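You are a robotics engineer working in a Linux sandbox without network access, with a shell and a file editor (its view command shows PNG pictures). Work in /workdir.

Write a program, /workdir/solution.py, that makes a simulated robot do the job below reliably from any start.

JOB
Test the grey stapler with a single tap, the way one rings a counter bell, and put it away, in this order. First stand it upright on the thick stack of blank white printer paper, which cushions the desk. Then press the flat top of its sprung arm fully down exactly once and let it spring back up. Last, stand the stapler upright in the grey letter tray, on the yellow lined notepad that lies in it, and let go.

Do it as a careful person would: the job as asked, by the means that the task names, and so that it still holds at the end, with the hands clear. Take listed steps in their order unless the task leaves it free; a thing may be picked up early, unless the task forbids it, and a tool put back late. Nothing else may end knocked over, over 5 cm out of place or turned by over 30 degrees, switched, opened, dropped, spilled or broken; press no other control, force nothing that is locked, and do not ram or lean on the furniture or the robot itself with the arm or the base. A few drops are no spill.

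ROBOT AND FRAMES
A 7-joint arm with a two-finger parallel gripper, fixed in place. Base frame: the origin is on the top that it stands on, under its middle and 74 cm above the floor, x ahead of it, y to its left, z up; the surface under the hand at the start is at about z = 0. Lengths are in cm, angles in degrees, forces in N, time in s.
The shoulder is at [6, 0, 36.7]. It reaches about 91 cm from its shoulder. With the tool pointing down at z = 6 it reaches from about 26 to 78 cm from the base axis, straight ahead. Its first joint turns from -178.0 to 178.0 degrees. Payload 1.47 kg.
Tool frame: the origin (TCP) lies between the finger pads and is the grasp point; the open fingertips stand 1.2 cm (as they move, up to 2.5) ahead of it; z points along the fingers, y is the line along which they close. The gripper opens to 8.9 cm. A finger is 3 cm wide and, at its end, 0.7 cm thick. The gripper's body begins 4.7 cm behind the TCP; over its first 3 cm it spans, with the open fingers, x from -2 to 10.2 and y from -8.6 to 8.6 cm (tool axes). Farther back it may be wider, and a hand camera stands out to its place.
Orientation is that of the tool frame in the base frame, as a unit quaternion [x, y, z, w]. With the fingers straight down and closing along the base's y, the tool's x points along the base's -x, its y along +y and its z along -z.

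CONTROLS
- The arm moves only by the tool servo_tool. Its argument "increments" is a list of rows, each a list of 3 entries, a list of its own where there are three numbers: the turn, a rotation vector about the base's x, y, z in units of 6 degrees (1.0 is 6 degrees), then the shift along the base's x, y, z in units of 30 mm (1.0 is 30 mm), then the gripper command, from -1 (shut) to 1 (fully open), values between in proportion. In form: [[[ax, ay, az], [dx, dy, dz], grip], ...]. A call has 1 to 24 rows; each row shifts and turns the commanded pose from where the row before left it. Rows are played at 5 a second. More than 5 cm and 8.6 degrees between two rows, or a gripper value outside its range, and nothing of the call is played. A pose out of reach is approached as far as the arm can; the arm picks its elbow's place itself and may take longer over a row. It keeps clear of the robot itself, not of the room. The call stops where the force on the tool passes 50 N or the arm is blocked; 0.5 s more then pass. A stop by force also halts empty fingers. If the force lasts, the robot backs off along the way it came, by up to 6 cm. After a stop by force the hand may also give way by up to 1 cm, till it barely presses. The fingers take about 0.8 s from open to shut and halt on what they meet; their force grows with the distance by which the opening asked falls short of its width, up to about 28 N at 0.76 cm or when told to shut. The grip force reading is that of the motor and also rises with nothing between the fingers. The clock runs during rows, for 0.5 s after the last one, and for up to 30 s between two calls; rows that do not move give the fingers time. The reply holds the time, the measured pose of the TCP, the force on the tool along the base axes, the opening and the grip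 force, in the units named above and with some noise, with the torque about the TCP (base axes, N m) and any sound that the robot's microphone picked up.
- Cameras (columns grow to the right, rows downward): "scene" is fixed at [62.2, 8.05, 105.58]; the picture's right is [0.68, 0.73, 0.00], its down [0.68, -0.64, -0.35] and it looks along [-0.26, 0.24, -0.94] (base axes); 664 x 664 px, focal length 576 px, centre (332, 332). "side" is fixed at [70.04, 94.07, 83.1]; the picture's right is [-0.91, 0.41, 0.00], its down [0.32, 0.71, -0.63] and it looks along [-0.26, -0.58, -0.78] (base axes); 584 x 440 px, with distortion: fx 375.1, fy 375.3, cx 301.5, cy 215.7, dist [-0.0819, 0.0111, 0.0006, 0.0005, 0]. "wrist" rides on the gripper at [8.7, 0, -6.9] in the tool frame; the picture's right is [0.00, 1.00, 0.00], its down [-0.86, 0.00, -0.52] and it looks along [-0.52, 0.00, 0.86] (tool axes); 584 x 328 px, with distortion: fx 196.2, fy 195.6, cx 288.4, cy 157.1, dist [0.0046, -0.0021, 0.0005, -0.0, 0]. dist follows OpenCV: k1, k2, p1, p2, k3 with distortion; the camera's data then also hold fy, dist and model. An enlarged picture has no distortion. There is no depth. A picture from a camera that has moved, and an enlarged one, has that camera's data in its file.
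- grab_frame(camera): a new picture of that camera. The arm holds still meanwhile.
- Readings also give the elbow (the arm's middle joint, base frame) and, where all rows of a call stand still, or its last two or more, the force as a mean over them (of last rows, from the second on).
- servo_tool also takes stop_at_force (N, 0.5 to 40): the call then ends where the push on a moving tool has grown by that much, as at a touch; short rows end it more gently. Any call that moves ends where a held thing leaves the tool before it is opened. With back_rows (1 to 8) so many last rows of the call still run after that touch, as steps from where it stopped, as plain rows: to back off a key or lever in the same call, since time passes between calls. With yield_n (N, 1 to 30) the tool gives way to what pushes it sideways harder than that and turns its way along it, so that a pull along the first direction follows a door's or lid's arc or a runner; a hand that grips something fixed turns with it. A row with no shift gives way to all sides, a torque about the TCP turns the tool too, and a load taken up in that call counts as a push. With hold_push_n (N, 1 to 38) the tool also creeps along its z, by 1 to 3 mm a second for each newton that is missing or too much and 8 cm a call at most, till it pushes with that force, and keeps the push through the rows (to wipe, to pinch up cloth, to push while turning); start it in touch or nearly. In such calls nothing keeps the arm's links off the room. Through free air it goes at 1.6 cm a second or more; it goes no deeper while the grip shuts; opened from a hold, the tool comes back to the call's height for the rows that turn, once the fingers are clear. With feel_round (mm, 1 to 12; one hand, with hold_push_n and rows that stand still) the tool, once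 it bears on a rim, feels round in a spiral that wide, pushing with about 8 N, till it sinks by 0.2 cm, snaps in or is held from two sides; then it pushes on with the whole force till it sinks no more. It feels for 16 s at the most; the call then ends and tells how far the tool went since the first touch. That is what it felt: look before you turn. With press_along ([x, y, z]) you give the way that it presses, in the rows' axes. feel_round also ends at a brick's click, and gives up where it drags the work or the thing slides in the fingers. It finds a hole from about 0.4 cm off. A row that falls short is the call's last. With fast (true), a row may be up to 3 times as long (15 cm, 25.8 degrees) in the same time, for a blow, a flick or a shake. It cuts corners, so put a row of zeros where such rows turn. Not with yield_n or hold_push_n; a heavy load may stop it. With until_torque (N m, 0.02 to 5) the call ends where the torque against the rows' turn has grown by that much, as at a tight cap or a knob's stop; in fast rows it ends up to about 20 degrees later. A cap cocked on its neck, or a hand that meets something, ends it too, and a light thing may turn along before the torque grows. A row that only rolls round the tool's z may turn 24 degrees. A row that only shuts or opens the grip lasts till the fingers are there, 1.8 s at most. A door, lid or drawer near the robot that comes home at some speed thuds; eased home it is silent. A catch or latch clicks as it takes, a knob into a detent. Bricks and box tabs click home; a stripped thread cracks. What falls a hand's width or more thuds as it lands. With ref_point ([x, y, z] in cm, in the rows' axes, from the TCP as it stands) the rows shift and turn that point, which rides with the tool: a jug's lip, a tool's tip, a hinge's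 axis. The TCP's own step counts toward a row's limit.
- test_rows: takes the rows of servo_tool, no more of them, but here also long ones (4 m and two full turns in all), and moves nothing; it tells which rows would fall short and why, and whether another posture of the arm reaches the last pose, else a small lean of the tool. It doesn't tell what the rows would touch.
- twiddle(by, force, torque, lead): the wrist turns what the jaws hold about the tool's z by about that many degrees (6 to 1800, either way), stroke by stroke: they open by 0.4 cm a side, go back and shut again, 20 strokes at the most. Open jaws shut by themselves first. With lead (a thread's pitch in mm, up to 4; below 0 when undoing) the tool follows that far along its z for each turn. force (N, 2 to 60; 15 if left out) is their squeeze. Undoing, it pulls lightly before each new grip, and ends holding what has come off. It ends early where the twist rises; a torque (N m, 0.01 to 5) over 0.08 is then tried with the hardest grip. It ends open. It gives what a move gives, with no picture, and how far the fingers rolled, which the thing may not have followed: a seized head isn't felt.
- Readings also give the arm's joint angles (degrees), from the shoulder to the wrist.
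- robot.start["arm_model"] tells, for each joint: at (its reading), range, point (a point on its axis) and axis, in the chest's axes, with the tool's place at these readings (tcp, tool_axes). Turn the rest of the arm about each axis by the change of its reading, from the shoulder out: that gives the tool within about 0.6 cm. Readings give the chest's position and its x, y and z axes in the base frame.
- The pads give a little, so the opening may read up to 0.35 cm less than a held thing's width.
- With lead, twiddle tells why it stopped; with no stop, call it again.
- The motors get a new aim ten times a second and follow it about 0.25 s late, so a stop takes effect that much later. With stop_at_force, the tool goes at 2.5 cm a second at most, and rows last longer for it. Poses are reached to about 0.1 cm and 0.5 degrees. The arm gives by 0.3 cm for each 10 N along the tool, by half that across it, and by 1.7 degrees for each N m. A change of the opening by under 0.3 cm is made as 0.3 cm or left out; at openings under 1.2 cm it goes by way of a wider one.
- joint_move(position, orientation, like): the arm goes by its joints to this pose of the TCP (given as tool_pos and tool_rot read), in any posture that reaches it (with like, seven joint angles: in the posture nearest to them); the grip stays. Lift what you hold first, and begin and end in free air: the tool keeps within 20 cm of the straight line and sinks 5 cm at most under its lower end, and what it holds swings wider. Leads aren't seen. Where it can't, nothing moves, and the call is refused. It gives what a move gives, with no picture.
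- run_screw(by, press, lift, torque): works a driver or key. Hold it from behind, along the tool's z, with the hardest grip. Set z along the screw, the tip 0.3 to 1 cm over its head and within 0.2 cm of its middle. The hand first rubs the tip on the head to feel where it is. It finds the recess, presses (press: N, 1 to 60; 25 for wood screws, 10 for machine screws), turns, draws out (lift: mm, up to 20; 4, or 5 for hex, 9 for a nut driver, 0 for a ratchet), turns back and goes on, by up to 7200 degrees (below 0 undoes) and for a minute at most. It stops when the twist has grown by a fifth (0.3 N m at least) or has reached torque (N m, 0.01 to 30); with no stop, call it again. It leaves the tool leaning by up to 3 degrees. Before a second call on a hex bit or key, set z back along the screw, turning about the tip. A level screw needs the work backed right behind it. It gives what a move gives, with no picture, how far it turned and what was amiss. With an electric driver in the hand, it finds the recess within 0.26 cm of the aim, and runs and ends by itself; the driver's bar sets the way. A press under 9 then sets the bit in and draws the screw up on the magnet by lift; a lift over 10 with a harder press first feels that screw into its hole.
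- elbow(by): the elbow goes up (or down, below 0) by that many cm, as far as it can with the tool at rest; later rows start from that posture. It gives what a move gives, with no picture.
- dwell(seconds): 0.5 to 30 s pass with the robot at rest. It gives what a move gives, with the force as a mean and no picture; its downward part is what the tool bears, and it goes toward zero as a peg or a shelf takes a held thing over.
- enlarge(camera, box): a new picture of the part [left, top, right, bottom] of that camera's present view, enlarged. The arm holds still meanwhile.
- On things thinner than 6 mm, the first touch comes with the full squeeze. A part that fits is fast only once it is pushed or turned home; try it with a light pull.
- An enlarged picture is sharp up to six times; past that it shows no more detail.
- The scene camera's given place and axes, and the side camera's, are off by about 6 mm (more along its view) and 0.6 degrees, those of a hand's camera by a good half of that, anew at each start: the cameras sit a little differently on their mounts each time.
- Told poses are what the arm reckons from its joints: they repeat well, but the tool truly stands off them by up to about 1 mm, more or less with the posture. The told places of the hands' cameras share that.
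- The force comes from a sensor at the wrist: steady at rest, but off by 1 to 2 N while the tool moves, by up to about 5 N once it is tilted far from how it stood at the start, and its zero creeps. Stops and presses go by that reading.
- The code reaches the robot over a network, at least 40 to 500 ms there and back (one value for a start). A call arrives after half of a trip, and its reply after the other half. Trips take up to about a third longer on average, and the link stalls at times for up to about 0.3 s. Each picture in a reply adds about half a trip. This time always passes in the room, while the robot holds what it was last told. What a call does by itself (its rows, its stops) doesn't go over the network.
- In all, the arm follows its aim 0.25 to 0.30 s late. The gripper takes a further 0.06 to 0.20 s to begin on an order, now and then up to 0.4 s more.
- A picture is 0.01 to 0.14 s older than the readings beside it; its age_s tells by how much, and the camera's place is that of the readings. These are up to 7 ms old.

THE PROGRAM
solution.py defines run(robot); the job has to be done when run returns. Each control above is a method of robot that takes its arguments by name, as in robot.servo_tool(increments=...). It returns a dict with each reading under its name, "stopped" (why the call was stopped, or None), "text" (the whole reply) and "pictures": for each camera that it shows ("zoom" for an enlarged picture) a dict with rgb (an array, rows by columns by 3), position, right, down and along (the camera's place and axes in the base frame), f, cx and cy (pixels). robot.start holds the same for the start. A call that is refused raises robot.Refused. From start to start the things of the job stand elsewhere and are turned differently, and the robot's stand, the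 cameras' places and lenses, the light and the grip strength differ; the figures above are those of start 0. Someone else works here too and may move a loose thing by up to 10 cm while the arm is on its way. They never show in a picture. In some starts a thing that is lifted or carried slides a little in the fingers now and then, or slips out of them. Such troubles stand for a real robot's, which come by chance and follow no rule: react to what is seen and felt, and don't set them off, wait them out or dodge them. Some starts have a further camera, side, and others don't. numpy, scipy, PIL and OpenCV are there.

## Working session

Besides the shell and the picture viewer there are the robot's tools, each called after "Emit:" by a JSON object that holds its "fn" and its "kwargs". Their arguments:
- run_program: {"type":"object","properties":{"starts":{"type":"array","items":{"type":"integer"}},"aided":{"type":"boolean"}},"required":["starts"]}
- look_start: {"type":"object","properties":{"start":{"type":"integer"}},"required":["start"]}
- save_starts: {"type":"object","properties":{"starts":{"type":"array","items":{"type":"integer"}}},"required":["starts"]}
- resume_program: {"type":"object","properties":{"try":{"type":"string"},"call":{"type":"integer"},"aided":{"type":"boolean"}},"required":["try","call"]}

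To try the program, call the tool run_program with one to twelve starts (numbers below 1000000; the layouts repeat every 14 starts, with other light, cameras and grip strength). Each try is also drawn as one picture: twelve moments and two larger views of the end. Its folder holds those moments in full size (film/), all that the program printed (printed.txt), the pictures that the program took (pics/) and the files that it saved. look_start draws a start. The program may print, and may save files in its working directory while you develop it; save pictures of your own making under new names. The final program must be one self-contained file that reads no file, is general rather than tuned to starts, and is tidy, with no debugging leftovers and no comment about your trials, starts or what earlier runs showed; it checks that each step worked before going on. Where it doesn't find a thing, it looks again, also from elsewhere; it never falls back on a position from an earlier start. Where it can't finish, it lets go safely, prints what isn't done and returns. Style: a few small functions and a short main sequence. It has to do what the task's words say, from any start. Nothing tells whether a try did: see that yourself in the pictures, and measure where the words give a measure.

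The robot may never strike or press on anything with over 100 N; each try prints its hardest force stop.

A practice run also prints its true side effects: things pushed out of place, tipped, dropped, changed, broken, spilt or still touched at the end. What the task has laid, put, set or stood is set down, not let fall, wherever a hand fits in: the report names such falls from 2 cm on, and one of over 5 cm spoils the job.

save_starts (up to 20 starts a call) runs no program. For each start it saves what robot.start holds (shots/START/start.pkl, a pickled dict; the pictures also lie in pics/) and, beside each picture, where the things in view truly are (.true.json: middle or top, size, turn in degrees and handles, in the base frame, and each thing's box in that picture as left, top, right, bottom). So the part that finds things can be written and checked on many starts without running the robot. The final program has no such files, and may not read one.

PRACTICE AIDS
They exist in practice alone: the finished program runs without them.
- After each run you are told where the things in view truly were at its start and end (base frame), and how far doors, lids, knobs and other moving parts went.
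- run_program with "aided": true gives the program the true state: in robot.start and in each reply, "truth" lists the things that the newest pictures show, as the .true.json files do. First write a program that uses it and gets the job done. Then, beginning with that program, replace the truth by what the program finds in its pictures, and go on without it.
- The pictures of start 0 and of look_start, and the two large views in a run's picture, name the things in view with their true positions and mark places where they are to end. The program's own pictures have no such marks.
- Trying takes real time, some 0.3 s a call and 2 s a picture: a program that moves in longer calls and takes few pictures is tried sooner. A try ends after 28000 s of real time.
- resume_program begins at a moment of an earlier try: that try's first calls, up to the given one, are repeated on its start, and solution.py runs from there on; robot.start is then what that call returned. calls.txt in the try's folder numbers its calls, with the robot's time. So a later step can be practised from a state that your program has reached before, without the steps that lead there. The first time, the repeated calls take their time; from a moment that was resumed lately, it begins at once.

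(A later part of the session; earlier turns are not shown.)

Emit:
{"fn": "run_program", "kwargs": {"starts": [107,108,109,110,111,112,113]}}

```text
start 107: the program ran to its end; ended at 100 s after 72 calls; force stops 0; side effects: none; picture: runs/034_start107/film.png
truly, at the start (base frame, cm): stapler middle [37.3, 45.4, 1.6], turned -11.0 degrees; printer paper stack middle [50.9, 34.0, 0.6], turned -45.0 degrees; stapler arm middle [37.5, 45.4, 4.1], turned to -0.0 degrees (shut 0.0, open 9.0); letter tray top [67.2, 53.0, 0.4], turned -135.0 degrees; note sheet middle [47.4, 4.7, 0.9], its own corners [[38.6, -1.7, 0.3], [51.5, -5.4, 1.2], [56.3, 11.1, 1.2], [43.3, 14.8, 0.1]], 100% lying open; letter y key middle [54.0, 1.9, 0.9], slid to -0.0 (shut 0.0, open 0.1); number seven key middle [54.9, -0.1, 1.0], slid to -0.0 (shut 0.0, open 0.1); letter t key middle [55.3, 3.3, 0.9], slid to -0.0 (shut 0.0, open 0.1); number eight key middle [53.7, -1.6, 1.0], slid to -0.0 (shut 0.0, open 0.1); number six key middle [56.1, 1.4, 1.0], slid to -0.0 (shut 0.0, open 0.1); booklet middle [47.8, 6.3, 0.7], its own corners [[38.5, -2.3, 0.3], [39.3, -2.5, 0.5], [44.0, 17.9, 0.1], [43.3, 18.1, 0.0]], 52% lying open; letter f key middle [54.7, 5.6, 0.8], slid to -0.0 (shut 0.0, open 0.1); number nine key middle [52.5, -3.0, 1.0], slid to -0.0 (shut 0.0, open 0.1); f-seven key middle [55.5, -1.8, 1.1], slid to -0.0 (shut 0.0, open 0.1); keyboard middle [52.7, 2.3, 0.5], turned -130.0 degrees; f-six key middle [56.7, -0.3, 1.1], slid to -0.0 (shut 0.0, open 0.1)
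truly, at the end (base frame, cm): stapler middle [65.4, 53.6, 2.8], turned 47.0 degrees; printer paper stack middle [50.9, 34.0, 0.6], turned -45.0 degrees; stapler arm middle [65.5, 53.7, 5.3], turned to -0.0 degrees (shut 0.0, open 9.0); letter tray top [67.2, 53.1, 0.4], turned -135.0 degrees; letter tray middle [67.2, 53.1, 3.3], turned -135.0 degrees; notepad middle [66.5, 53.8, 0.8], turned -132.0 degrees; control key middle [57.4, 14.8, 0.6], slid to -0.0 (shut 0.0, open 0.1); calculator middle [93.0, 54.8, 1.0], turned -127.0 degrees; function key middle [56.1, 13.2, 0.6], slid to -0.0 (shut 0.0, open 0.1); left shift key middle [58.3, 12.9, 0.7], slid to -0.0 (shut 0.0, open 0.1); caps lock key middle [60.0, 12.0, 0.8], slid to -0.0 (shut 0.0, open 0.1); sticky notes middle [95.5, 41.0, 0.5], turned -140.0 degrees; tab key middle [61.6, 11.0, 0.9], slid to -0.0 (shut 0.0, open 0.1); letter z key middle [56.3, 10.5, 0.7], slid to -0.0 (shut 0.0, open 0.1); grave key middle [63.4, 10.1, 1.0], slid to -0.0 (shut 0.0, open 0.1); letter a key middle [58.4, 10.0, 0.8], slid to -0.0 (shut 0.0, open 0.1)
truly, parts that move: stapler arm turns from 0 (shut) to 9 (open) degrees: -0 at the start, -0 to -0 on the way, -0 at the end; letter y key slides from 0 (shut) to 1 (open) mm: -0 at the start, -0 to -0 on the way, -0 at the end; number seven key slides from 0 (shut) to 1 (open) mm: -0 at the start, -0 to -0 on the way, -0 at the end; letter t key slides from 0 (shut) to 1 (open) mm: -0 at the start, -0 to -0 on the way, -0 at the end; number eight key slides from 0 (shut) to 1 (open) mm: -0 at the start, -0 to -0 on the way, -0 at the end; number six key slides from 0 (shut) to 1 (open) mm: -0 at the start, -0 to -0 on the way, -0 at the end; letter f key slides from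 0 (shut) to 1 (open) mm: -0 at the start, -0 to -0 on the way, -0 at the end; number nine key slides from 0 (shut) to 1 (open) mm: -0 at the start, -0 to -0 on the way, -0 at the end

start 108: the program ran to its end; ended at 108 s after 69 calls; force stops 0; side effects: none; picture: runs/034_start108/film.png
truly, at the start (base frame, cm): stapler middle [22.1, 27.3, 1.6], turned -76.0 degrees; printer paper stack middle [48.6, 28.3, 0.6], turned -140.0 degrees; stapler arm middle [22.1, 27.2, 4.1], turned to -0.0 degrees (shut 0.0, open 9.0); letter tray top [63.6, 49.5, 0.4], turned -135.0 degrees; control key middle [53.9, 11.3, 0.6], slid to -0.0 (shut 0.0, open 0.1); left shift key middle [54.7, 9.3, 0.7], slid to -0.0 (shut 0.0, open 0.1); letter z key middle [52.8, 6.9, 0.7], slid to -0.0 (shut 0.0, open 0.1); caps lock key middle [56.5, 8.5, 0.8], slid to -0.0 (shut 0.0, open 0.1); letter a key middle [54.8, 6.5, 0.8], slid to -0.0 (shut 0.0, open 0.1); letter s key middle [53.6, 5.0, 0.8], slid to -0.0 (shut 0.0, open 0.1); booklet middle [44.2, 2.8, 0.7], its own corners [[35.0, -5.8, 0.3], [35.7, -6.1, 0.5], [40.5, 14.4, 0.1], [39.8, 14.6, 0.0]], 52% lying open; tab key middle [58.1, 7.4, 0.9], slid to -0.0 (shut 0.0, open 0.1); letter q key middle [56.6, 5.6, 0.9], slid to -0.0 (shut 0.0, open 0.1); letter d key middle [52.4, 3.5, 0.8], slid to -0.0 (shut 0.0, open 0.1); note sheet middle [43.9, 1.2, 0.9], its own corners [[35.1, -5.2, 0.3], [48.0, -8.9, 1.2], [52.7, 7.6, 1.2], [39.8, 11.3, 0.1]], 100% lying open; letter w key middle [55.4, 4.2, 0.9], slid to -0.0 (shut 0.0, open 0.1)
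truly, at the end (base frame, cm): stapler middle [62.3, 50.7, 2.8], turned -132.0 degrees; printer paper stack middle [48.6, 28.3, 0.6], turned -140.0 degrees; stapler arm middle [62.2, 50.6, 5.3], turned to -0.0 degrees (shut 0.0, open 9.0); letter tray top [63.6, 49.5, 0.4], turned -135.0 degrees; letter tray middle [63.6, 49.5, 3.3], turned -135.0 degrees; notepad middle [62.9, 50.2, 0.8], turned -132.0 degrees; calculator middle [89.4, 51.3, 1.0], turned -127.0 degrees; control key middle [53.9, 11.3, 0.6], slid to -0.0 (shut 0.0, open 0.1); sticky notes middle [91.9, 37.5, 0.5], turned -140.0 degrees; left shift key middle [54.7, 9.3, 0.7], slid to -0.0 (shut 0.0, open 0.1); caps lock key middle [56.5, 8.5, 0.8], slid to -0.0 (shut 0.0, open 0.1); tab key middle [58.1, 7.4, 0.9], slid to -0.0 (shut 0.0, open 0.1); letter z key middle [52.8, 6.9, 0.7], slid to -0.0 (shut 0.0, open 0.1); grave key middle [59.9, 6.6, 1.0], slid to -0.0 (shut 0.0, open 0.1); letter a key middle [54.8, 6.5, 0.8], slid to -0.0 (shut 0.0, open 0.1); top desk pedestal drawer middle [65.2, 40.8, -23.7], slid to 0.0 (shut 0.0, open 45.5)
truly, parts that move: stapler arm turns from 0 (shut) to 9 (open) degrees: -0 at the start, -0 to -0 on the way, -0 at the end; control key slides from 0 (shut) to 1 (open) mm: -0 at the start, -0 to -0 on the way, -0 at the end; left shift key slides from 0 (shut) to 1 (open) mm: -0 at the start, -0 to -0 on the way, -0 at the end; letter z key slides from 0 (shut) to 1 (open) mm: -0 at the start, -0 to -0 on the way, -0 at the end; caps lock key slides from 0 (shut) to 1 (open) mm: -0 at the start, -0 to -0 on the way, -0 at the end; letter a key slides from 0 (shut) to 1 (open) mm: -0 at the start, -0 to -0 on the way, -0 at the end; letter s key slides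 from 0 (shut) to 1 (open) mm: -0 at the start, -0 to -0 on the way, -0 at the end; tab key slides from 0 (shut) to 1 (open) mm: -0 at the start, -0 to -0 on the way, -0 at the end

start 109: the program ran to its end; ended at 111 s after 73 calls; force stops 0; side effects: none; picture: runs/034_start109/film.png
truly, at the start (base frame, cm): stapler middle [29.8, 40.9, 1.6], turned 43.0 degrees; printer paper stack middle [37.0, 28.4, 0.6], turned 135.0 degrees; stapler arm middle [29.9, 41.0, 4.1], turned to -0.0 degrees (shut 0.0, open 9.0); letter tray top [60.1, 53.0, 0.4], turned -135.0 degrees; control key middle [50.4, 14.8, 0.6], slid to -0.0 (shut 0.0, open 0.1); notepad middle [59.4, 53.7, 0.8], turned -132.0 degrees; letter tray middle [60.1, 53.0, 3.3], turned -135.0 degrees; function key middle [49.0, 13.1, 0.6], slid to -0.0 (shut 0.0, open 0.1)
truly, at the end (base frame, cm): stapler middle [58.9, 54.2, 2.8], turned 48.0 degrees; printer paper stack middle [37.0, 28.4, 0.6], turned 135.0 degrees; stapler arm middle [59.0, 54.4, 5.3], turned to -0.0 degrees (shut 0.0, open 9.0); letter tray top [60.1, 53.0, 0.4], turned -135.0 degrees; letter tray middle [60.1, 53.0, 3.3], turned -135.0 degrees; notepad middle [59.4, 53.7, 0.8], turned -132.0 degrees; calculator middle [85.9, 54.8, 1.0], turned -127.0 degrees; control key middle [50.4, 14.8, 0.6], slid to -0.0 (shut 0.0, open 0.1); sticky notes middle [88.4, 41.0, 0.5], turned -140.0 degrees; function key middle [49.0, 13.1, 0.6], slid to -0.0 (shut 0.0, open 0.1); left shift key middle [51.2, 12.8, 0.7], slid to -0.0 (shut 0.0, open 0.1); caps lock key middle [53.0, 12.0, 0.8], slid to -0.0 (shut 0.0, open 0.1); tab key middle [54.6, 11.0, 0.9], slid to -0.0 (shut 0.0, open 0.1); grave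 key middle [56.3, 10.1, 1.0], slid to -0.0 (shut 0.0, open 0.1); letter z key middle [49.2, 10.5, 0.7], slid to -0.0 (shut 0.0, open 0.1); letter a key middle [51.3, 10.0, 0.8], slid to -0.0 (shut 0.0, open 0.1)
truly, parts that move: stapler arm turns from 0 (shut) to 9 (open) degrees: -0 at the start, -0 to 0.2 on the way, -0 at the end; control key slides from 0 (shut) to 1 (open) mm: -0 at the start, -0 to -0 on the way, -0 at the end; function key slides from 0 (shut) to 1 (open) mm: -0 at the start, -0 to -0 on the way, -0 at the end; left shift key slides from 0 (shut) to 1 (open) mm: -0 at the start, -0 to -0 on the way, -0 at the end; caps lock key slides from 0 (shut) to 1 (open) mm: -0 at the start, -0 to -0 on the way, -0 at the end; tab key slides from 0 (shut) to 1 (open) mm: -0 at the start, -0 to -0 on the way, -0 at the end; grave key slides from 0 (shut) to 1 (open) mm: -0 at the start, -0 to -0 on the way, -0 at the end; letter z key slides from 0 (shut) to 1 (open) mm: -0 at the start, -0 to -0 on the way, -0 at the end

start 110: the program ran to its end; ended at 111 s after 78 calls; force stops 0; side effects: none; picture: runs/034_start110/film.png
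truly, at the start (base frame, cm): stapler middle [32.2, 40.2, 1.6], turned 11.0 degrees; printer paper stack middle [50.9, 33.9, 0.6], turned -45.0 degrees; stapler arm middle [32.3, 40.3, 4.1], turned to -0.0 degrees (shut 0.0, open 9.0); letter tray top [67.2, 53.0, 0.4], turned -135.0 degrees
truly, at the end (base frame, cm): stapler middle [65.1, 53.8, 2.8], turned 49.0 degrees; printer paper stack middle [50.9, 34.0, 0.6], turned -45.0 degrees; stapler arm middle [65.2, 53.9, 5.3], turned to -0.0 degrees (shut 0.0, open 9.0); letter tray top [67.2, 53.0, 0.4], turned -135.0 degrees; letter tray middle [67.2, 53.0, 3.3], turned -135.0 degrees; notepad middle [66.5, 53.8, 0.8], turned -132.0 degrees; control key middle [57.4, 14.8, 0.6], slid to -0.0 (shut 0.0, open 0.1); calculator middle [93.0, 54.8, 1.0], turned -127.0 degrees; function key middle [56.1, 13.1, 0.6], slid to -0.0 (shut 0.0, open 0.1); left shift key middle [58.3, 12.8, 0.7], slid to -0.0 (shut 0.0, open 0.1); caps lock key middle [60.0, 12.0, 0.8], slid to -0.0 (shut 0.0, open 0.1); sticky notes middle [95.5, 41.0, 0.5], turned -140.0 degrees; tab key middle [61.6, 11.0, 0.9], slid to -0.0 (shut 0.0, open 0.1); letter z key middle [56.3, 10.5, 0.7], slid to -0.0 (shut 0.0, open 0.1); grave key middle [63.4, 10.1, 1.0], slid to -0.0 (shut 0.0, open 0.1); letter q key middle [60.1, 9.1, 0.9], slid to -0.0 (shut 0.0, open 0.1)
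truly, parts that move: stapler arm turns from 0 (shut) to 9 (open) degrees: -0 at the start, -0 to -0 on the way, -0 at the end; control key slides from 0 (shut) to 1 (open) mm: -0 at the start, -0 to -0 on the way, -0 at the end; function key slides from 0 (shut) to 1 (open) mm: -0 at the start, -0 to -0 on the way, -0 at the end; left shift key slides from 0 (shut) to 1 (open) mm: -0 at the start, -0 to -0 on the way, -0 at the end; caps lock key slides from 0 (shut) to 1 (open) mm: -0 at the start, -0 to -0 on the way, -0 at the end; tab key slides from 0 (shut) to 1 (open) mm: -0 at the start, -0 to -0 on the way, -0 at the end; letter z key slides from 0 (shut) to 1 (open) mm: -0 at the start, -0 to -0 on the way, -0 at the end; letter a key slides from 0 (shut) to 1 (open) mm: -0 at the start, -0 to -0 on the way, -0 at the end

start 111: the program ran to its end; ended at 122 s after 75 calls; force stops 0; side effects: none; picture: runs/034_start111/film.png
truly, at the start (base frame, cm): stapler middle [36.1, 52.9, 1.6], turned 23.0 degrees; printer paper stack middle [41.0, 37.3, 0.6], turned 138.0 degrees; stapler arm middle [36.2, 53.0, 4.1], turned to -0.0 degrees (shut 0.0, open 9.0); letter tray top [63.6, 56.6, 0.4], turned -135.0 degrees; booklet middle [44.2, 9.8, 0.7], its own corners [[35.0, 1.2, 0.3], [35.7, 1.0, 0.5], [40.5, 21.5, 0.1], [39.8, 21.7, 0.0]], 52% lying open; note sheet middle [43.9, 8.3, 0.9], its own corners [[35.1, 1.8, 0.3], [48.0, -1.8, 1.2], [52.7, 14.7, 1.2], [39.8, 18.4, 0.1]], 100% lying open; function key middle [52.5, 16.7, 0.6], slid to -0.0 (shut 0.0, open 0.1); control key middle [53.9, 18.3, 0.6], slid to -0.0 (shut 0.0, open 0.1); letter z key middle [52.8, 14.0, 0.7], slid to -0.0 (shut 0.0, open 0.1); left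 shift key middle [54.7, 16.4, 0.7], slid to -0.0 (shut 0.0, open 0.1); letter f key middle [51.2, 9.2, 0.8], slid to -0.0 (shut 0.0, open 0.1); letter d key middle [52.4, 10.6, 0.8], slid to -0.0 (shut 0.0, open 0.1); letter s key middle [53.6, 12.1, 0.8], slid to -0.0 (shut 0.0, open 0.1); letter a key middle [54.8, 13.5, 0.8], slid to -0.0 (shut 0.0, open 0.1); caps lock key middle [56.5, 15.5, 0.8], slid to -0.0 (shut 0.0, open 0.1); right arrow key middle [37.8, -1.0, 0.6], slid to -0.0 (shut 0.0, open 0.1)
truly, at the end (base frame, cm): stapler middle [61.3, 57.9, 2.8], turned 48.0 degrees; printer paper stack middle [41.0, 37.4, 0.6], turned 138.0 degrees; stapler arm middle [61.4, 58.1, 5.3], turned to -0.0 degrees (shut 0.0, open 9.0); letter tray top [63.6, 56.6, 0.4], turned -135.0 degrees; letter tray middle [63.6, 56.6, 3.3], turned -135.0 degrees; notepad middle [62.9, 57.3, 0.8], turned -132.0 degrees; control key middle [53.9, 18.3, 0.6], slid to -0.0 (shut 0.0, open 0.1); calculator middle [89.4, 58.4, 1.0], turned -127.0 degrees; function key middle [52.5, 16.7, 0.6], slid to -0.0 (shut 0.0, open 0.1); left shift key middle [54.7, 16.4, 0.7], slid to -0.0 (shut 0.0, open 0.1); caps lock key middle [56.5, 15.5, 0.8], slid to -0.0 (shut 0.0, open 0.1); sticky notes middle [91.9, 44.6, 0.5], turned -140.0 degrees; tab key middle [58.1, 14.5, 0.9], slid to -0.0 (shut 0.0, open 0.1); letter z key middle [52.8, 14.0, 0.7], slid to -0.0 (shut 0.0, open 0.1); grave key middle [59.9, 13.7, 1.0], slid to -0.0 (shut 0.0, open 0.1); letter a key middle [54.8, 13.5, 0.8], slid to -0.0 (shut 0.0, open 0.1)
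truly, parts that move: stapler arm turns from 0 (shut) to 9 (open) degrees: -0 at the start, -0 to 0.2 on the way, -0 at the end; function key slides from 0 (shut) to 1 (open) mm: -0 at the start, -0 to -0 on the way, -0 at the end; control key slides from 0 (shut) to 1 (open) mm: -0 at the start, -0 to -0 on the way, -0 at the end; letter z key slides from 0 (shut) to 1 (open) mm: -0 at the start, -0 to -0 on the way, -0 at the end; left shift key slides from 0 (shut) to 1 (open) mm: -0 at the start, -0 to -0 on the way, -0 at the end; letter f key slides from 0 (shut) to 1 (open) mm: -0 at the start, -0 to -0 on the way, -0 at the end; letter d key slides from 0 (shut) to 1 (open) mm: -0 at the start, -0 to -0 on the way, -0 at the end; letter s key slides from 0 (shut) to 1 (open) mm: -0 at the start, -0 to -0 on the way, -0 at the end

start 112: the program ran to its end; ended at 115 s after 69 calls; force stops 0; side effects: none; picture: runs/034_start112/film.png
truly, at the start (base frame, cm): stapler middle [33.6, 22.4, 1.6], turned 55.0 degrees; printer paper stack middle [46.8, 39.2, 0.6], turned -120.0 degrees; stapler arm middle [33.7, 22.5, 4.1], turned to -0.0 degrees (shut 0.0, open 9.0); letter tray top [67.2, 53.0, 0.4], turned -135.0 degrees; booklet middle [47.8, 6.3, 0.7], its own corners [[38.5, -2.3, 0.3], [39.3, -2.5, 0.5], [44.0, 17.9, 0.1], [43.3, 18.1, 0.0]], 52% lying open; note sheet middle [47.4, 4.7, 0.9], its own corners [[38.6, -1.7, 0.3], [51.5, -5.4, 1.2], [56.3, 11.1, 1.2], [43.3, 14.8, 0.1]], 100% lying open; function key middle [56.1, 13.2, 0.6], slid to -0.0 (shut 0.0, open 0.1); letter x key middle [55.1, 9.0, 0.7], slid to -0.0 (shut 0.0, open 0.1); right arrow key middle [41.3, -4.5, 0.6], slid to -0.0 (shut 0.0, open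 0.1); control key middle [57.4, 14.8, 0.6], slid to -0.0 (shut 0.0, open 0.1); letter z key middle [56.3, 10.5, 0.7], slid to -0.0 (shut 0.0, open 0.1); up arrow key middle [44.1, -4.1, 0.7], slid to -0.0 (shut 0.0, open 0.1); letter f key middle [54.7, 5.6, 0.8], slid to -0.0 (shut 0.0, open 0.1); left shift key middle [58.3, 12.9, 0.7], slid to -0.0 (shut 0.0, open 0.1); letter d key middle [55.9, 7.1, 0.8], slid to -0.0 (shut 0.0, open 0.1); right shift key middle [42.8, -5.8, 0.7], slid to -0.0 (shut 0.0, open 0.1)
truly, at the end (base frame, cm): stapler middle [65.6, 53.7, 2.8], turned 49.0 degrees; printer paper stack middle [46.8, 39.2, 0.6], turned -120.0 degrees; stapler arm middle [65.7, 53.8, 5.3], turned to -0.0 degrees (shut 0.0, open 9.0); letter tray top [67.2, 53.1, 0.4], turned -135.0 degrees; letter tray middle [67.2, 53.1, 3.3], turned -135.0 degrees; notepad middle [66.5, 53.8, 0.8], turned -132.0 degrees; control key middle [57.4, 14.8, 0.6], slid to -0.0 (shut 0.0, open 0.1); calculator middle [93.0, 54.8, 1.0], turned -127.0 degrees; function key middle [56.1, 13.2, 0.6], slid to -0.0 (shut 0.0, open 0.1); left shift key middle [58.3, 12.9, 0.7], slid to -0.0 (shut 0.0, open 0.1); caps lock key middle [60.0, 12.0, 0.8], slid to -0.0 (shut 0.0, open 0.1); sticky notes middle [95.5, 41.0, 0.5], turned -140.0 degrees; tab key middle [61.6, 11.0, 0.9], slid to -0.0 (shut 0.0, open 0.1); letter z key middle [56.3, 10.5, 0.7], slid to -0.0 (shut 0.0, open 0.1); grave key middle [63.4, 10.1, 1.0], slid to -0.0 (shut 0.0, open 0.1); letter a key middle [58.4, 10.0, 0.8], slid to -0.0 (shut 0.0, open 0.1)
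truly, parts that move: stapler arm turns from 0 (shut) to 9 (open) degrees: -0 at the start, -0 to 0.2 on the way, -0 at the end; function key slides from 0 (shut) to 1 (open) mm: -0 at the start, -0 to -0 on the way, -0 at the end; letter x key slides from 0 (shut) to 1 (open) mm: -0 at the start, -0 to -0 on the way, -0 at the end; right arrow key slides from 0 (shut) to 1 (open) mm: -0 at the start, -0 to -0 on the way, -0 at the end; control key slides from 0 (shut) to 1 (open) mm: -0 at the start, -0 to -0 on the way, -0 at the end; letter z key slides from 0 (shut) to 1 (open) mm: -0 at the start, -0 to -0 on the way, -0 at the end; up arrow key slides from 0 (shut) to 1 (open) mm: -0 at the start, -0 to -0 on the way, -0 at the end; letter f key slides from 0 (shut) to 1 (open) mm: -0 at the start, -0 to -0 on the way, -0 at the end

start 113: the program ran to its end; ended at 107 s after 68 calls; force stops 0; side effects: none; picture: runs/034_start113/film.png
truly, at the start (base frame, cm): stapler middle [24.5, 29.6, 1.6], turned -54.0 degrees; printer paper stack middle [43.8, 33.9, 0.6], turned -45.0 degrees; stapler arm middle [24.6, 29.5, 4.1], turned to -0.0 degrees (shut 0.0, open 9.0); letter tray top [60.1, 53.0, 0.4], turned -135.0 degrees
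truly, at the end (base frame, cm): stapler middle [59.1, 54.7, 2.8], turned -132.0 degrees; printer paper stack middle [43.8, 34.0, 0.6], turned -45.0 degrees; stapler arm middle [59.0, 54.6, 5.3], turned to -0.0 degrees (shut 0.0, open 9.0); letter tray top [60.1, 53.0, 0.4], turned -135.0 degrees; letter tray middle [60.1, 53.0, 3.3], turned -135.0 degrees; notepad middle [59.4, 53.8, 0.8], turned -132.0 degrees; calculator middle [85.9, 54.8, 1.0], turned -127.0 degrees; control key middle [50.3, 14.8, 0.6], slid to -0.0 (shut 0.0, open 0.1); sticky notes middle [88.4, 41.0, 0.5], turned -140.0 degrees; function key middle [49.0, 13.2, 0.6], slid to -0.0 (shut 0.0, open 0.1); left shift key middle [51.2, 12.9, 0.7], slid to -0.0 (shut 0.0, open 0.1); caps lock key middle [53.0, 12.0, 0.8], slid to -0.0 (shut 0.0, open 0.1); tab key middle [54.6, 11.0, 0.9], slid to -0.0 (shut 0.0, open 0.1); grave key middle [56.3, 10.1, 1.0], slid to -0.0 (shut 0.0, open 0.1); letter z key middle [49.2, 10.5, 0.7], slid to -0.0 (shut 0.0, open 0.1); letter a key middle [51.3, 10.0, 0.8], slid to -0.0 (shut 0.0, open 0.1)
truly, parts that move: stapler arm turns from 0 (shut) to 9 (open) degrees: -0 at the start, -0 to -0 on the way, -0 at the end; control key slides from 0 (shut) to 1 (open) mm: -0 at the start, -0 to -0 on the way, -0 at the end; left shift key slides from 0 (shut) to 1 (open) mm: -0 at the start, -0 to -0 on the way, -0 at the end; function key slides from 0 (shut) to 1 (open) mm: -0 at the start, -0 to -0 on the way, -0 at the end; caps lock key slides from 0 (shut) to 1 (open) mm: -0 at the start, -0 to -0 on the way, -0 at the end; tab key slides from 0 (shut) to 1 (open) mm: -0 at the start, -0 to -0 on the way, -0 at the end; grave key slides from 0 (shut) to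 1 (open) mm: -0 at the start, -0 to -0 on the way, -0 at the end; letter z key slides from 0 (shut) to 1 (open) mm: -0 at the start, -0 to -0 on the way, -0 at the end
```

```bash
cd /workdir; sed -n 300,550p solution.py
```

```text
    plain = np.interp(np.median(view.sample(view.yellow, lines[0])), [0.3, 0.5], [1, 0])
    grey = np.interp(np.median(cover), [0, 0.12, 1.1, 1.3], [0, 1, 1, 0])
    return black * plain * (1.0 if upside_down(pose) else grey)


def fit_stapler(view, pose, freedoms=None):
    return align(view, view.light, stapler_edges, pose, freedoms or sliding(pose, 1.6, 7), 0.1, 0.12)


def fit_held_stapler(view, pose, freedoms):
    """Scored by its whole outline, since the hand or a glare may hide one end."""
    pose = fit_stapler(view, pose, freedoms)
    _, strength, seen = support(view, view.light, stapler_edges, pose, 0.1, 0.06)
    return pose._replace(score=np.where(seen, strength, 0.25).mean())


def find_stapler(view, centre, radius, rolls=(0,)):
    """The best fitting staplers on the top that holds centre."""
    busy = np.clip(cv2.morphologyEx(view.light, cv2.MORPH_GRADIENT, np.ones((3, 3))) / 0.15 - 0.4, 0, 1)
    images, fits = [view.light, busy, view.clear], []
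    for roll in rolls:
        if any(upright(fit) and fit.score > PLAIN for fit in fits):
            break
        height, top = RESTS[roll][0], turned(0, 0, roll) @ RESTS[roll][1]
        respond, count = (black_bar, 3) if roll else (grey_bar, 6)
        for bar in scan(view, images, respond, centre + (height + top[2]) * UP, radius, 6, count):
            for rot in (bar.rot, bar.rot @ turned(180)):
                fit = fit_stapler(view, Pose(bar.pos - rot @ top, rot @ turned(0, 0, roll), 0))
                fits.append(fit._replace(score=fit.score * looks_like_stapler(view, fit)))
    return best_first(fits)


def sheet_edges(sheet):
    corners = np.array([(x * sheet.length / 2, y * sheet.width / 2, 0) for x, y in product((1, -1), repeat=2)])
    return lambda view, pose: outline(view, corners @ pose.rot.T + pose.pos, 100)[:2] + (np.full(100, -1),)


def fit_sheet(view, sheet, pose):
    image, contrast = (view.light, 0.04) if sheet is PAPER else (view.yellow, 0.07)
    return align(view, image, sheet_edges(sheet), pose, sliding(pose, 0.9, 3), contrast, 0.35, (1, 0.4, 0.15))


def flaws_of(view, sheet):
    """Where the picture is unlike the sheet's face: printed, dark or coloured for paper, not yellow for the pad."""
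    if sheet is PAPER:
        printed = cv2.morphologyEx(view.light, cv2.MORPH_BLACKHAT, np.ones((7, 7))) > 0.13
        dark = view.light < np.percentile(view.light, 90) - 0.55
        flaws = 25 * (printed | dark | (view.yellow > np.median(view.yellow) + 0.25))
    else:
        flaws = 1.5 * (view.yellow < np.median(view.yellow[view.yellow < 0.35]) + 0.25)
    return cv2.blur(flaws * view.clear, (3, 3)).astype(np.float32)


def find_sheet(view, sheet, centre, radius):
    """The blank white stack, or the yellow pad: a rectangle that stands out along all four sides."""
    def respond(image, flaws, clear):
        rise_x, rise_y = (np.tanh(cv2.Sobel(image, -1, *d) / 4 / contrast) * clear for d in ((1, 0), (0, 1)))
        sides = [-s * window(rise_y, sheet.length, CELL, 0, s * sheet.width / 2) for s in (1, -1)]
        sides += [-s * window(rise_x, CELL, sheet.width, s * sheet.length / 2, 0) for s in (1, -1)]
        return sum(sides) / 4 - window(flaws, sheet.length - 2, sheet.width - 2)

    image, contrast = (view.light, 0.04) if sheet is PAPER else (view.yellow, 0.15)
    flaws, fits = flaws_of(view, sheet), []
    face = level_grid(np.linspace(-1, 1, 80) * (sheet.length / 2 - 1), np.linspace(-1, 1, 60) * (sheet.width / 2 - 1))
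    for pose in scan(view, [image, flaws, view.clear], respond, np.append(centre[:2], sheet.top), radius, 3, 3):
        pose = fit_sheet(view, sheet, pose)
        pixels = view.project(face @ pose.rot.T + pose.pos)
        flawed = view.sample(flaws, pixels) * view.sample(view.clear, pixels)
        fits.append(pose._replace(score=pose.score - flawed.mean()))
    return best_first(fits)


# ---------- Moving the hand ----------

OPEN, AROUND, SHUT = 8.9, 6.0, 0.0    # finger openings
FINGERTIP = 2.6                       # of shut fingers, ahead of the TCP
CLEAR = 18.0                          # height of the TCP at which the hand passes over all that is on the desk
GRIP_HEIGHT = 4.2                     # of the grasp point over the stapler's foot
LOW, HIGH = 4.7, 10.0                 # carrying heights of the foot, for the paper and for the tray's wall
TAP_SPOT = np.array([4.0, 0.0, 5.6])  # the flat top of the arm, in the stapler's axes


class Unfinished(Exception):
    """The job cannot be brought to its end."""


def bearing(point):
    return angle_of(point - SHOULDER)


def distance(point, other=SHOULDER):
    return np.linalg.norm((point - other)[:2])


def tool_axes(heading, lean=0.0, roll=0.0):
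    """Fingers down, the camera's side toward heading, the fingertips leaning that way."""
    return turned(heading, -lean, 180 + roll)


def wrist_at(pos, heading, lean):
    fingers = tool_axes(heading, lean)[:, 2]
    outward = np.cross(np.cross(fingers, level(bearing(pos))), fingers)
    return pos - 24.7 * fingers - 7.6 * outward / np.linalg.norm(outward)


def lean_in_reach(pos, heading, wanted):
    """The lean nearest to the wanted one that brings the wrist neither too near to the shoulder nor too far."""
    def cost(lean):
        wrist = wrist_at(pos, heading, lean)
        return abs(lean - wanted) + 20 * max(18.5 - distance(wrist), np.linalg.norm(wrist - SHOULDER) - 64, 0)
    return min(np.arange(-30.0, 45.1), key=cost)


class Hand:
    """The arm with its gripper and its camera."""

    def __init__(self, robot):
        self.robot = robot
        self.opening = robot.start["finger_gap"]
        self.mount = None
        self.heading = bearing(np.array(robot.start["tool_pos"])) - robot.start["joint angles"][6]
        self.read(robot.start)

    def read(self, reply):
        self.reply = reply
        self.pos = np.array(reply["tool_pos"], float)
        self.rot = Rotation.from_quat(reply["tool_rot"]).as_matrix()
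        self.gap = reply["finger_gap"]
        yaw, pitch, roll = Rotation.from_matrix(self.rot).as_euler("ZYX", degrees=True)
        self.heading += wrap(yaw - self.heading)
        self.lean, self.roll = -pitch, wrap(roll - 180)

    def row(self, shift=(0, 0, 0), turn=(0, 0, 0)):
        return [[float(a) / 6 for a in turn], [float(s) / 3 for s in shift], 2 * self.opening / OPEN - 1]

    def play(self, rows, **options):
        self.read(self.robot.servo_tool(increments=rows, **options))

    def move(self, pos, heading=None, lean=None, speed=15.0, **options):
        """Goes straight to a pose; tells whether it got there."""
        start = np.array([self.heading, self.lean, self.roll])
        end = np.array([self.heading if heading is None else heading, self.lean if lean is None else lean, 0])
        count = int(max(np.linalg.norm(pos - self.pos) * 5 / speed, np.linalg.norm(end - start) / 7)) + 1
        axes = [tool_axes(*a) for a in np.linspace(start, end, count + 1)]
        rows = [self.row((pos - self.pos) / count, Rotation.from_matrix(b @ a.T).as_rotvec(degrees=True))
                for a, b in zip(axes, axes[1:])]
        for first in range(0, count, 24):
            self.play(rows[first:first + 24], **options)
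            if self.reply["stopped"]:
                return False
        return np.linalg.norm(pos - self.pos) < 0.8 and abs(end[0] - self.heading) < 3

    def reaches(self, way, heading, lean):
        """Tells, without moving, whether the hand could go along these points."""
        turn = Rotation.from_matrix(tool_axes(heading, lean) @ self.rot.T).as_rotvec(degrees=True)
        first, *others = np.diff([self.pos, *way], axis=0)
        reply = self.robot.test_rows(increments=[self.row(first, turn), *map(self.row, others)])
        return "fall short" not in reply["text"]

    def rise(self, height):
        if self.pos[2] < height - 0.5:
            self.move(np.append(self.pos[:2], height))

    def grip(self, opening):
        if opening != self.opening:
            self.opening = opening
            self.play([self.row()])

    def holds(self):
        return self.opening == SHUT and self.gap > 2.3 and "left the tool" not in str(self.reply["stopped"])

    def straighten(self):
        """Brings an elbow that has swung to the side back over the arm, where all joints have room."""
        joints = self.reply["joint angles"]
        if abs(joints[2]) > 40:
            self.read(self.robot.elbow(by=30))
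            like = [float(bearing(self.pos)), 10, 0, joints[3], 0, 50, float(bearing(self.pos) - self.heading)]
            with suppress(self.robot.Refused):
                self.read(self.robot.joint_move(position=self.reply["tool_pos"], orientation=self.reply["tool_rot"],
                                                like=like))

    def look(self, camera="wrist", fingers=True):
        """A new picture; in the hand's own, its body and, if asked, its fingers are marked as unseen."""
        view = View(self.robot.grab_frame(camera=camera)["pictures"][camera])
        if camera == "wrist" and self.mount:
            view.eye, view.axes = self.pos + self.rot @ self.mount.pos, self.mount.rot @ self.rot.T
            view.hide([part @ self.rot.T + self.pos for part in hand_shape(self.gap)[:5 if fingers else 1]])
        return view

    def find_mount(self):
        """Where the camera truly sits on the hand, from where it shows the open fingertips."""
        view, tool = self.look(), Pose(self.pos, self.rot, 0)
        shifts, scales = 1.8 * np.eye(6)[:3], (1, 0.5, 0.25, 0.1, 0.04)
        seen = align(view, view.light, fingertip_edges, tool, shifts, 0.3, 0.03, scales)
        origin = seen.pos if seen.score > SURE else tool.pos
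        return Pose((view.eye - origin) @ self.rot, view.axes @ self.rot, seen.score)

    def prepare(self):
        """Turns the camera's side outward and finds the camera's mount, against two backgrounds."""
        self.grip(OPEN)
        first = self.find_mount()
        self.move(self.pos, bearing(self.pos), 0)
        self.straighten()
        self.mount = best_first([first, self.find_mount()])[0]

    def cameras(self):
        return [c for c in ("scene", "side", "wrist") if c in self.robot.start["pictures"]]

    def work_area(self):
        """Where the scene camera's axis meets the desk."""
        camera = self.robot.start["pictures"]["scene"]
        return camera["position"] - camera["along"] * camera["position"][2] / camera["along"][2]

    def look_down_on(self, point, height=20.0, heading=None):
        """Takes the open hand to where its camera has a good view of a point."""
        lean = np.clip(distance(point) - 50, 0, 30)
        heading = bearing(point) if heading is None else heading
        self.rise(CLEAR)
        self.grip(max(self.opening, AROUND))
        self.move(np.append((point + (1.7 - lean / 3) * level(heading))[:2], height), heading, lean)
        self.straighten()
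        return self.look()


# ---------- Keeping track of the desk: a dict of the poses last seen ----------

def axis_heading(pose):
    """The direction of a thing's long axis, away from the robot."""
    return bearing(pose.pos) + wrap(angle_of(pose.rot[:, 0]) - bearing(pose.pos), 180)


def body(stapler):
    return [np.vstack([COVER, FOOT]) @ stapler.rot.T + stapler.pos]


def margin_on(sheet, place, points):
    """How far inside a sheet's outline the points lie; below zero, outside."""
    return ([sheet.length / 2, sheet.width / 2] - np.abs((np.atleast_2d(points) - place.pos) @ place.rot)[:, :2]).min()


def top_under(desk, point):
    return max([s.top for s in (PAPER, PAD) if s in desk and margin_on(s, desk[s], point) > 0], default=0.0)


def staplers_near(view, desk, centre, radius, rolls):
    """Fits of the stapler, best first, at the height of the top that the best one rests on."""
    fits = find_stapler(view, np.append(centre[:2], top_under(desk, centre)), radius, rolls)
    if fits and top_under(desk, fits[0].pos) != top_under(desk, centre):
        fits = find_stapler(view, np.append(fits[0].pos[:2], top_under(desk, fits[0].pos)), 4, rolls)
    return fits
```

```bash
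cd /workdir; cat runs/033_start105/calls.txt | cut -c1-200; ls runs/033_start105
```

```text
1 0.9 s servo_tool
2 1.1 s grab_frame
3 6.7 s servo_tool
4 7.8 s elbow
5 9.8 s joint_move
6 9.9 s grab_frame
7 10.2 s grab_frame
8 11.0 s grab_frame
9 11.7 s grab_frame
10 15.8 s servo_tool
11 15.9 s grab_frame
12 16.3 s grab_frame
13 17.1 s grab_frame
14 17.9 s grab_frame
15 21.1 s servo_tool
16 21.3 s grab_frame
17 21.7 s grab_frame
18 22.3 s grab_frame
19 23.0 s grab_frame
20 25.3 s servo_tool
21 25.6 s grab_frame
22 27.1 s servo_tool
23 27.3 s test_rows
24 29.4 s servo_tool
25 29.6 s grab_frame
26 32.9 s servo_tool
27 34.5 s servo_tool
28 36.4 s servo_tool
29 36.6 s grab_frame
30 39.5 s servo_tool
31 39.7 s grab_frame
32 40.1 s test_rows
33 42.2 s servo_tool
34 42.4 s grab_frame
35 47.2 s servo_tool
36 47.3 s grab_frame
37 49.2 s servo_tool
38 49.4 s grab_frame
39 50.9 s servo_tool
40 51.1 s grab_frame
41 53.9 s servo_tool
42 54.1 s grab_frame
43 59.3 s servo_tool
44 61.1 s servo_tool
45 62.8 s servo_tool
46 64.8 s servo_tool
47 65.0 s grab_frame
48 67.2 s servo_tool
49 67.3 s grab_frame
50 69.2 s servo_tool
51 69.4 s grab_frame
52 71.2 s servo_tool
53 72.1 s servo_tool
54 72.5 s grab_frame
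55 76.0 s servo_tool
56 77.2 s servo_tool
57 78.7 s servo_tool
58 81.4 s servo_tool
59 81.6 s grab_frame
60 84.5 s servo_tool
61 84.7 s grab_frame
62 85.2 s test_rows
63 87.1 s servo_tool
64 87.3 s grab_frame
65 92.0 s servo_tool
66 92.2 s grab_frame
67 94.0 s servo_tool
68 94.1 s grab_frame
69 95.6 s servo_tool
70 95.8 s grab_frame
71 98.2 s servo_tool
72 98.3 s grab_frame
73 100.0 s servo_tool
74 100.2 s grab_frame
75 103.3 s servo_tool
76 103.5 s grab_frame
77 109.3 s servo_tool
78 114.4 s servo_tool
79 115.7 s servo_tool
80 117.6 s servo_tool
81 119.7 s servo_tool
82 119.8 s grab_frame
83 122.0 s servo_tool
84 122.1 s grab_frame
calls.txt
film
film.png
pics
printed.txt
solution.py
```

View /workdir/runs/033_start105/film.png

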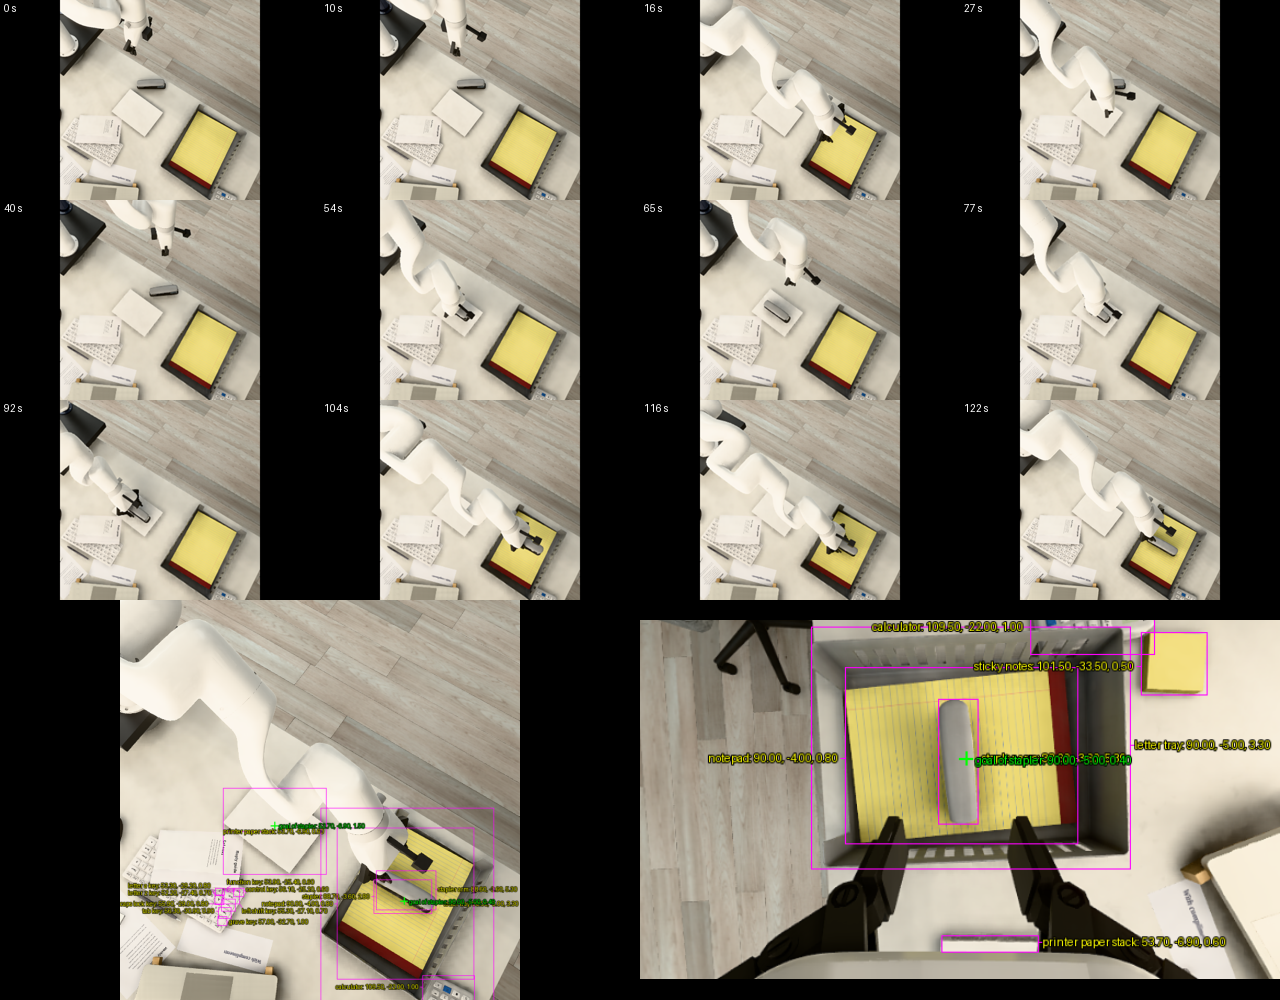

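```bash
cd /workdir; for d in runs/034_start*; do echo "$d printed: $(wc -c < $d/printed.txt) calls: $(wc -l < $d/calls.txt)"; done; ls runs/033_start105/pics | head -80; ls runs/033_start105/film; cat dev/build.sh; cat dev/sm.py | head -60
```

```text
runs/034_start107 printed: 0 calls: 72
runs/034_start108 printed: 0 calls: 69
runs/034_start109 printed: 0 calls: 73
runs/034_start110 printed: 0 calls: 78
runs/034_start111 printed: 0 calls: 75
runs/034_start112 printed: 0 calls: 69
runs/034_start113 printed: 0 calls: 68
000_scene.json
000_scene.png
000_side.json
000_side.png
000_wrist.json
000_wrist.png
002_wrist.json
002_wrist.png
007_wrist.json
007_wrist.png
008_scene.json
008_scene.png
009_side.json
009_side.png
010_wrist.json
010_wrist.png
013_wrist.json
013_wrist.png
014_scene.json
014_scene.png
015_side.json
015_side.png
016_wrist.json
016_wrist.png
018_wrist.json
018_wrist.png
019_scene.json
019_scene.png
020_side.json
020_side.png
021_wrist.json
021_wrist.png
023_wrist.json
023_wrist.png
028_wrist.json
028_wrist.png
033_wrist.json
033_wrist.png
036_wrist.json
036_wrist.png
039_wrist.json
039_wrist.png
042_wrist.json
042_wrist.png
044_wrist.json
044_wrist.png
046_wrist.json
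046_wrist.png
049_wrist.json
049_wrist.png
056_wrist.json
056_wrist.png
058_wrist.json
058_wrist.png
060_wrist.json
060_wrist.png
064_wrist.json
064_wrist.png
070_wrist.json
070_wrist.png
073_wrist.json
073_wrist.png
076_wrist.json
076_wrist.png
079_wrist.json
079_wrist.png
081_wrist.json
081_wrist.png
083_wrist.json
083_wrist.png
086_wrist.json
086_wrist.png
088_wrist.json
088_wrist.png
090_wrist.json
090_wrist.png
099_wrist.json
099_wrist.png
102_wrist.json
102_wrist.png
00_0s.png
01_10s.png
02_16s.png
03_27s.png
04_40s.png
05_54s.png
06_65s.png
07_77s.png
08_92s.png
09_104s.png
10_116s.png
11_122s.png
cd /workdir/dev
if [ "$1" = final ]; then (cat see.py; echo; echo; grep -v '^ *note(' act.py) > ../solution.py; else (cat see.py; echo; echo; cat act.py harness.py) > ../solution.py; fi
python3 -m py_compile ../solution.py; rm -rf ../__pycache__
import sys,re,glob
for d in sorted(glob.glob('/workdir/runs/%s*/log.txt'%sys.argv[1])):
    L=open(d).read().split('\n'); print('==',d.split('/')[-2],len(L),open(d.replace('log','printed')).read().strip()[-80:])
    J=[list(map(int,re.search(r'J \[([^]]*)\]',l).group(1).split(','))) for l in L if ' J [' in l]
    print('  |j3|max',max(abs(j[2]) for j in J[4:]),'j6',min(j[5] for j in J),'j7',max(abs(j[6]) for j in J[4:]))
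    f=lambda p:[re.search(r' ([-0-9.]*)>',l).group(1) for l in L if l.startswith('  # '+p)]
    print('  still',*f('still'),'| sheet',*f('sheet'),'| tap',[l[8:20] for l in L if l.startswith('  # tap')])
    for k,l in enumerate(L):
        if l.startswith('  # hold'):
            P=re.findall(r'<\[([^]]*)\] \[([^]]*)\] ([-0-9.]*)>',l)
            v=[(float(a.split(',')[0]),float(a.split(',')[2]),int(b.split(',')[1]),c) for a,b,c in P]
            if len(v)<3 or abs(v[0][1]-v[2][1])>.45 or abs(v[0][2]-v[2][2])>3 or float(v[1][3])>float(v[0][3])+.05: print('  hold',L[k-1].split()[0],*v)
        elif l.startswith('  # still'):
            P=re.findall(r'<\[([^]]*)\] \[([^,]*),',l)
            if len(P)>1:
                a,b=[[float(x) for x in p[0].split(',')] for p in P]; e=((a[0]-b[0])**2+(a[1]-b[1])**2)**.5; t=(int(P[0][1])-int(P[1][1])+180)%360-180
                if e>.7 or abs(t)>4: print('  still-err',round(e,1),t)
        elif ' J [' in l and ('let_go' in l or ('stopped' in l and not re.search(r'lower.* t[012] arm -?0.0 ',l)) or ('thud' in l and 'press' not in l) or 'Traceback' in l):
            print('  ',re.sub(r' J \[[^]]*\]| [PN]\[[^]]*\]| in row.*?asked?| F \[[^]]*\]','',l).replace(', ',',')[:150])
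        elif 'Error' in l: print(l)
```

```bash
cd /workdir; cat > /tmp/seq.py <<'E'
import glob,json,re,numpy as np
for d in sorted(glob.glob('runs/03[34]_start*')):
    if not d.split('start')[1].isdigit(): continue
    L=[l.split() for l in open(d+'/calls.txt')]
    t=0;s=[]
    for n,tt,_,c in [l[:4] for l in L]:
        dt=float(tt)-t;t=float(tt)
        s.append({'servo_tool':'%.0f'%dt,'grab_frame':'p','test_rows':'T','elbow':'E','joint_move':'J'}[c])
    print(d[-3:],' '.join(s))
E
python3 /tmp/seq.py; cat runs/033_start105/pics/064_wrist.json
```

```text
100 1 p 6 1 E J p p p p 5 p p p p 3 p p p p 3 p 2 T 3 p 6 p 2 p 2 p 3 p 5 1 2 2 p 2 E J p 2 p 2 1 p 4 1 2 3 p 4 p T 3 p 5 p 2 p 2 p 3 p 2 p 4 p 6 5 1 1 2 2 p 3 p
101 1 p 5 p p p p 4 p p p p 2 p p p p 3 p 2 T 2 p 5 p 3 p 2 p 3 p 5 2 2 2 p 3 p 3 p 2 1 p 4 1 2 3 p 3 p T 2 p 5 p 2 p 2 p 4 p 6 5 2 2 2 3 p 2 p
102 1 p 6 E J p p p p 4 p p p p 2 p p p p 3 p 2 T 2 p 5 p 2 p 2 p 4 p 5 2 2 2 p 3 p 3 p 2 1 p 4 1 2 3 p 3 p T 2 p 5 p 2 p 2 p 3 p 6 5 2 2 2 p 3 p
103 1 p 3 p p p p 5 p p p p 3 p p p p 3 p 2 T 2 p 5 p 2 p 2 p 3 p 5 1 2 2 p 2 p 2 p 2 1 p 4 1 2 2 p 3 p T 2 p 5 p 2 p 2 p 4 p 6 5 2 2 2 p 3 p
104 1 p 5 p p p p 4 p p p p 3 p p p p 4 p 2 T 2 p 5 p 2 p 2 p 3 p 5 2 2 2 p 2 p 2 p 2 1 p 4 1 2 2 p 3 p T 2 p 5 p 2 p 2 p 2 p 2 p 4 p 6 5 2 2 2 p 2 p
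105 1 p 6 E J p p p p 4 p p p p 3 p p p p 2 p 2 T 2 p 3 2 2 p 3 p T 2 p 5 p 2 p 2 p 3 p 5 2 2 2 p 2 p 2 p 2 1 p 4 1 2 3 p 3 p T 2 p 5 p 2 p 2 p 2 p 2 p 3 p 6 5 1 2 2 p 2 p
106 1 p 5 p p p p 4 p p p p 4 p 4 p p p p 3 p p p p 3 E J p 1 T 2 p 5 p 2 p 1 p 3 p 5 1 2 2 p 2 p 2 p 2 1 p 4 1 1 2 p 2 p T 2 p 5 p 2 p 2 p 3 p 6 5 1 2 3 p 3 p
107 1 p 6 1 E J p p p p 4 p p p p 2 p p p p 2 p 2 T 2 p 5 p 2 p 2 p 3 p 5 1 2 2 p 2 p 2 p 2 1 p 3 1 2 2 p 2 p T 2 p 5 p 2 p 2 p 4 p 6 5 1 2 2 p 2 p
108 1 p 5 p p p p 3 p p p p 2 p p p p 3 p 2 T 2 p 5 p 2 p 2 p 4 p 5 2 2 2 p 3 p 3 p 2 1 p 4 1 2 3 p 3 p T 2 p 5 p 2 p 2 p 4 p 6 5 1 2 3 p 2 p
109 1 p 4 p p p p 3 p p p p 3 p p p p 4 p 2 T 2 p 5 p 2 p 2 p 3 p 5 1 2 2 p 2 p 2 p 2 1 p 4 1 2 3 p 3 p T 2 p 5 p 2 p 1 p 2 p 2 p 4 p 6 5 1 2 2 p 2 p
110 1 p 4 p p p p 5 p p p p 2 p p p p 3 p 2 T 2 p 5 p 2 2 p T 2 p 5 p 2 p 2 p 3 p 4 1 1 2 2 p 2 p 2 p 2 1 p 4 1 2 2 p 2 p T 2 p 5 p 2 p 2 p 4 p 6 5 1 2 2 p 2 p
111 1 p 5 p p p p 4 p p p p 3 p p p p 2 p 2 T 2 p 5 p 2 p 2 p 3 p 6 4 1 1 2 2 p 2 p 2 p 2 1 p 4 1 2 3 p 3 p T 2 p 5 p 2 p 2 p 2 p 2 p 3 p 6 6 2 2 3 p 2 p
112 1 p 5 p p p p 4 p p p p 3 p p p p 3 p 2 T 2 p 5 p 3 p 2 p 4 p 5 1 2 2 p 3 p 3 p 2 1 p 4 1 2 3 p 3 p T 2 p 5 p 2 p 2 p 4 p 6 6 1 2 3 p 2 p
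113 p 4 p p p p 5 p p p p 3 p p p p 4 p 2 T 2 p 5 p 2 p 2 p 4 p 5 2 2 2 p 2 p 2 p 2 1 p 4 1 2 2 p 3 p T 2 p 5 p 2 p 2 p 4 p 6 5 1 2 2 p 2 p
{"position": [66.68, -7.64, 17.47], "right": [-0.0355, -0.9994, -0.0033], "down": [-0.854, 0.0287, 0.5194], "along": [-0.519, 0.0213, -0.8544], "f": 196.2, "cx": 288.4, "cy": 157.1, "fy": 195.6, "dist": [0.0046, -0.0021, 0.0005, -0.0, 0], "model": "radial", "age_s": 0.099}
```

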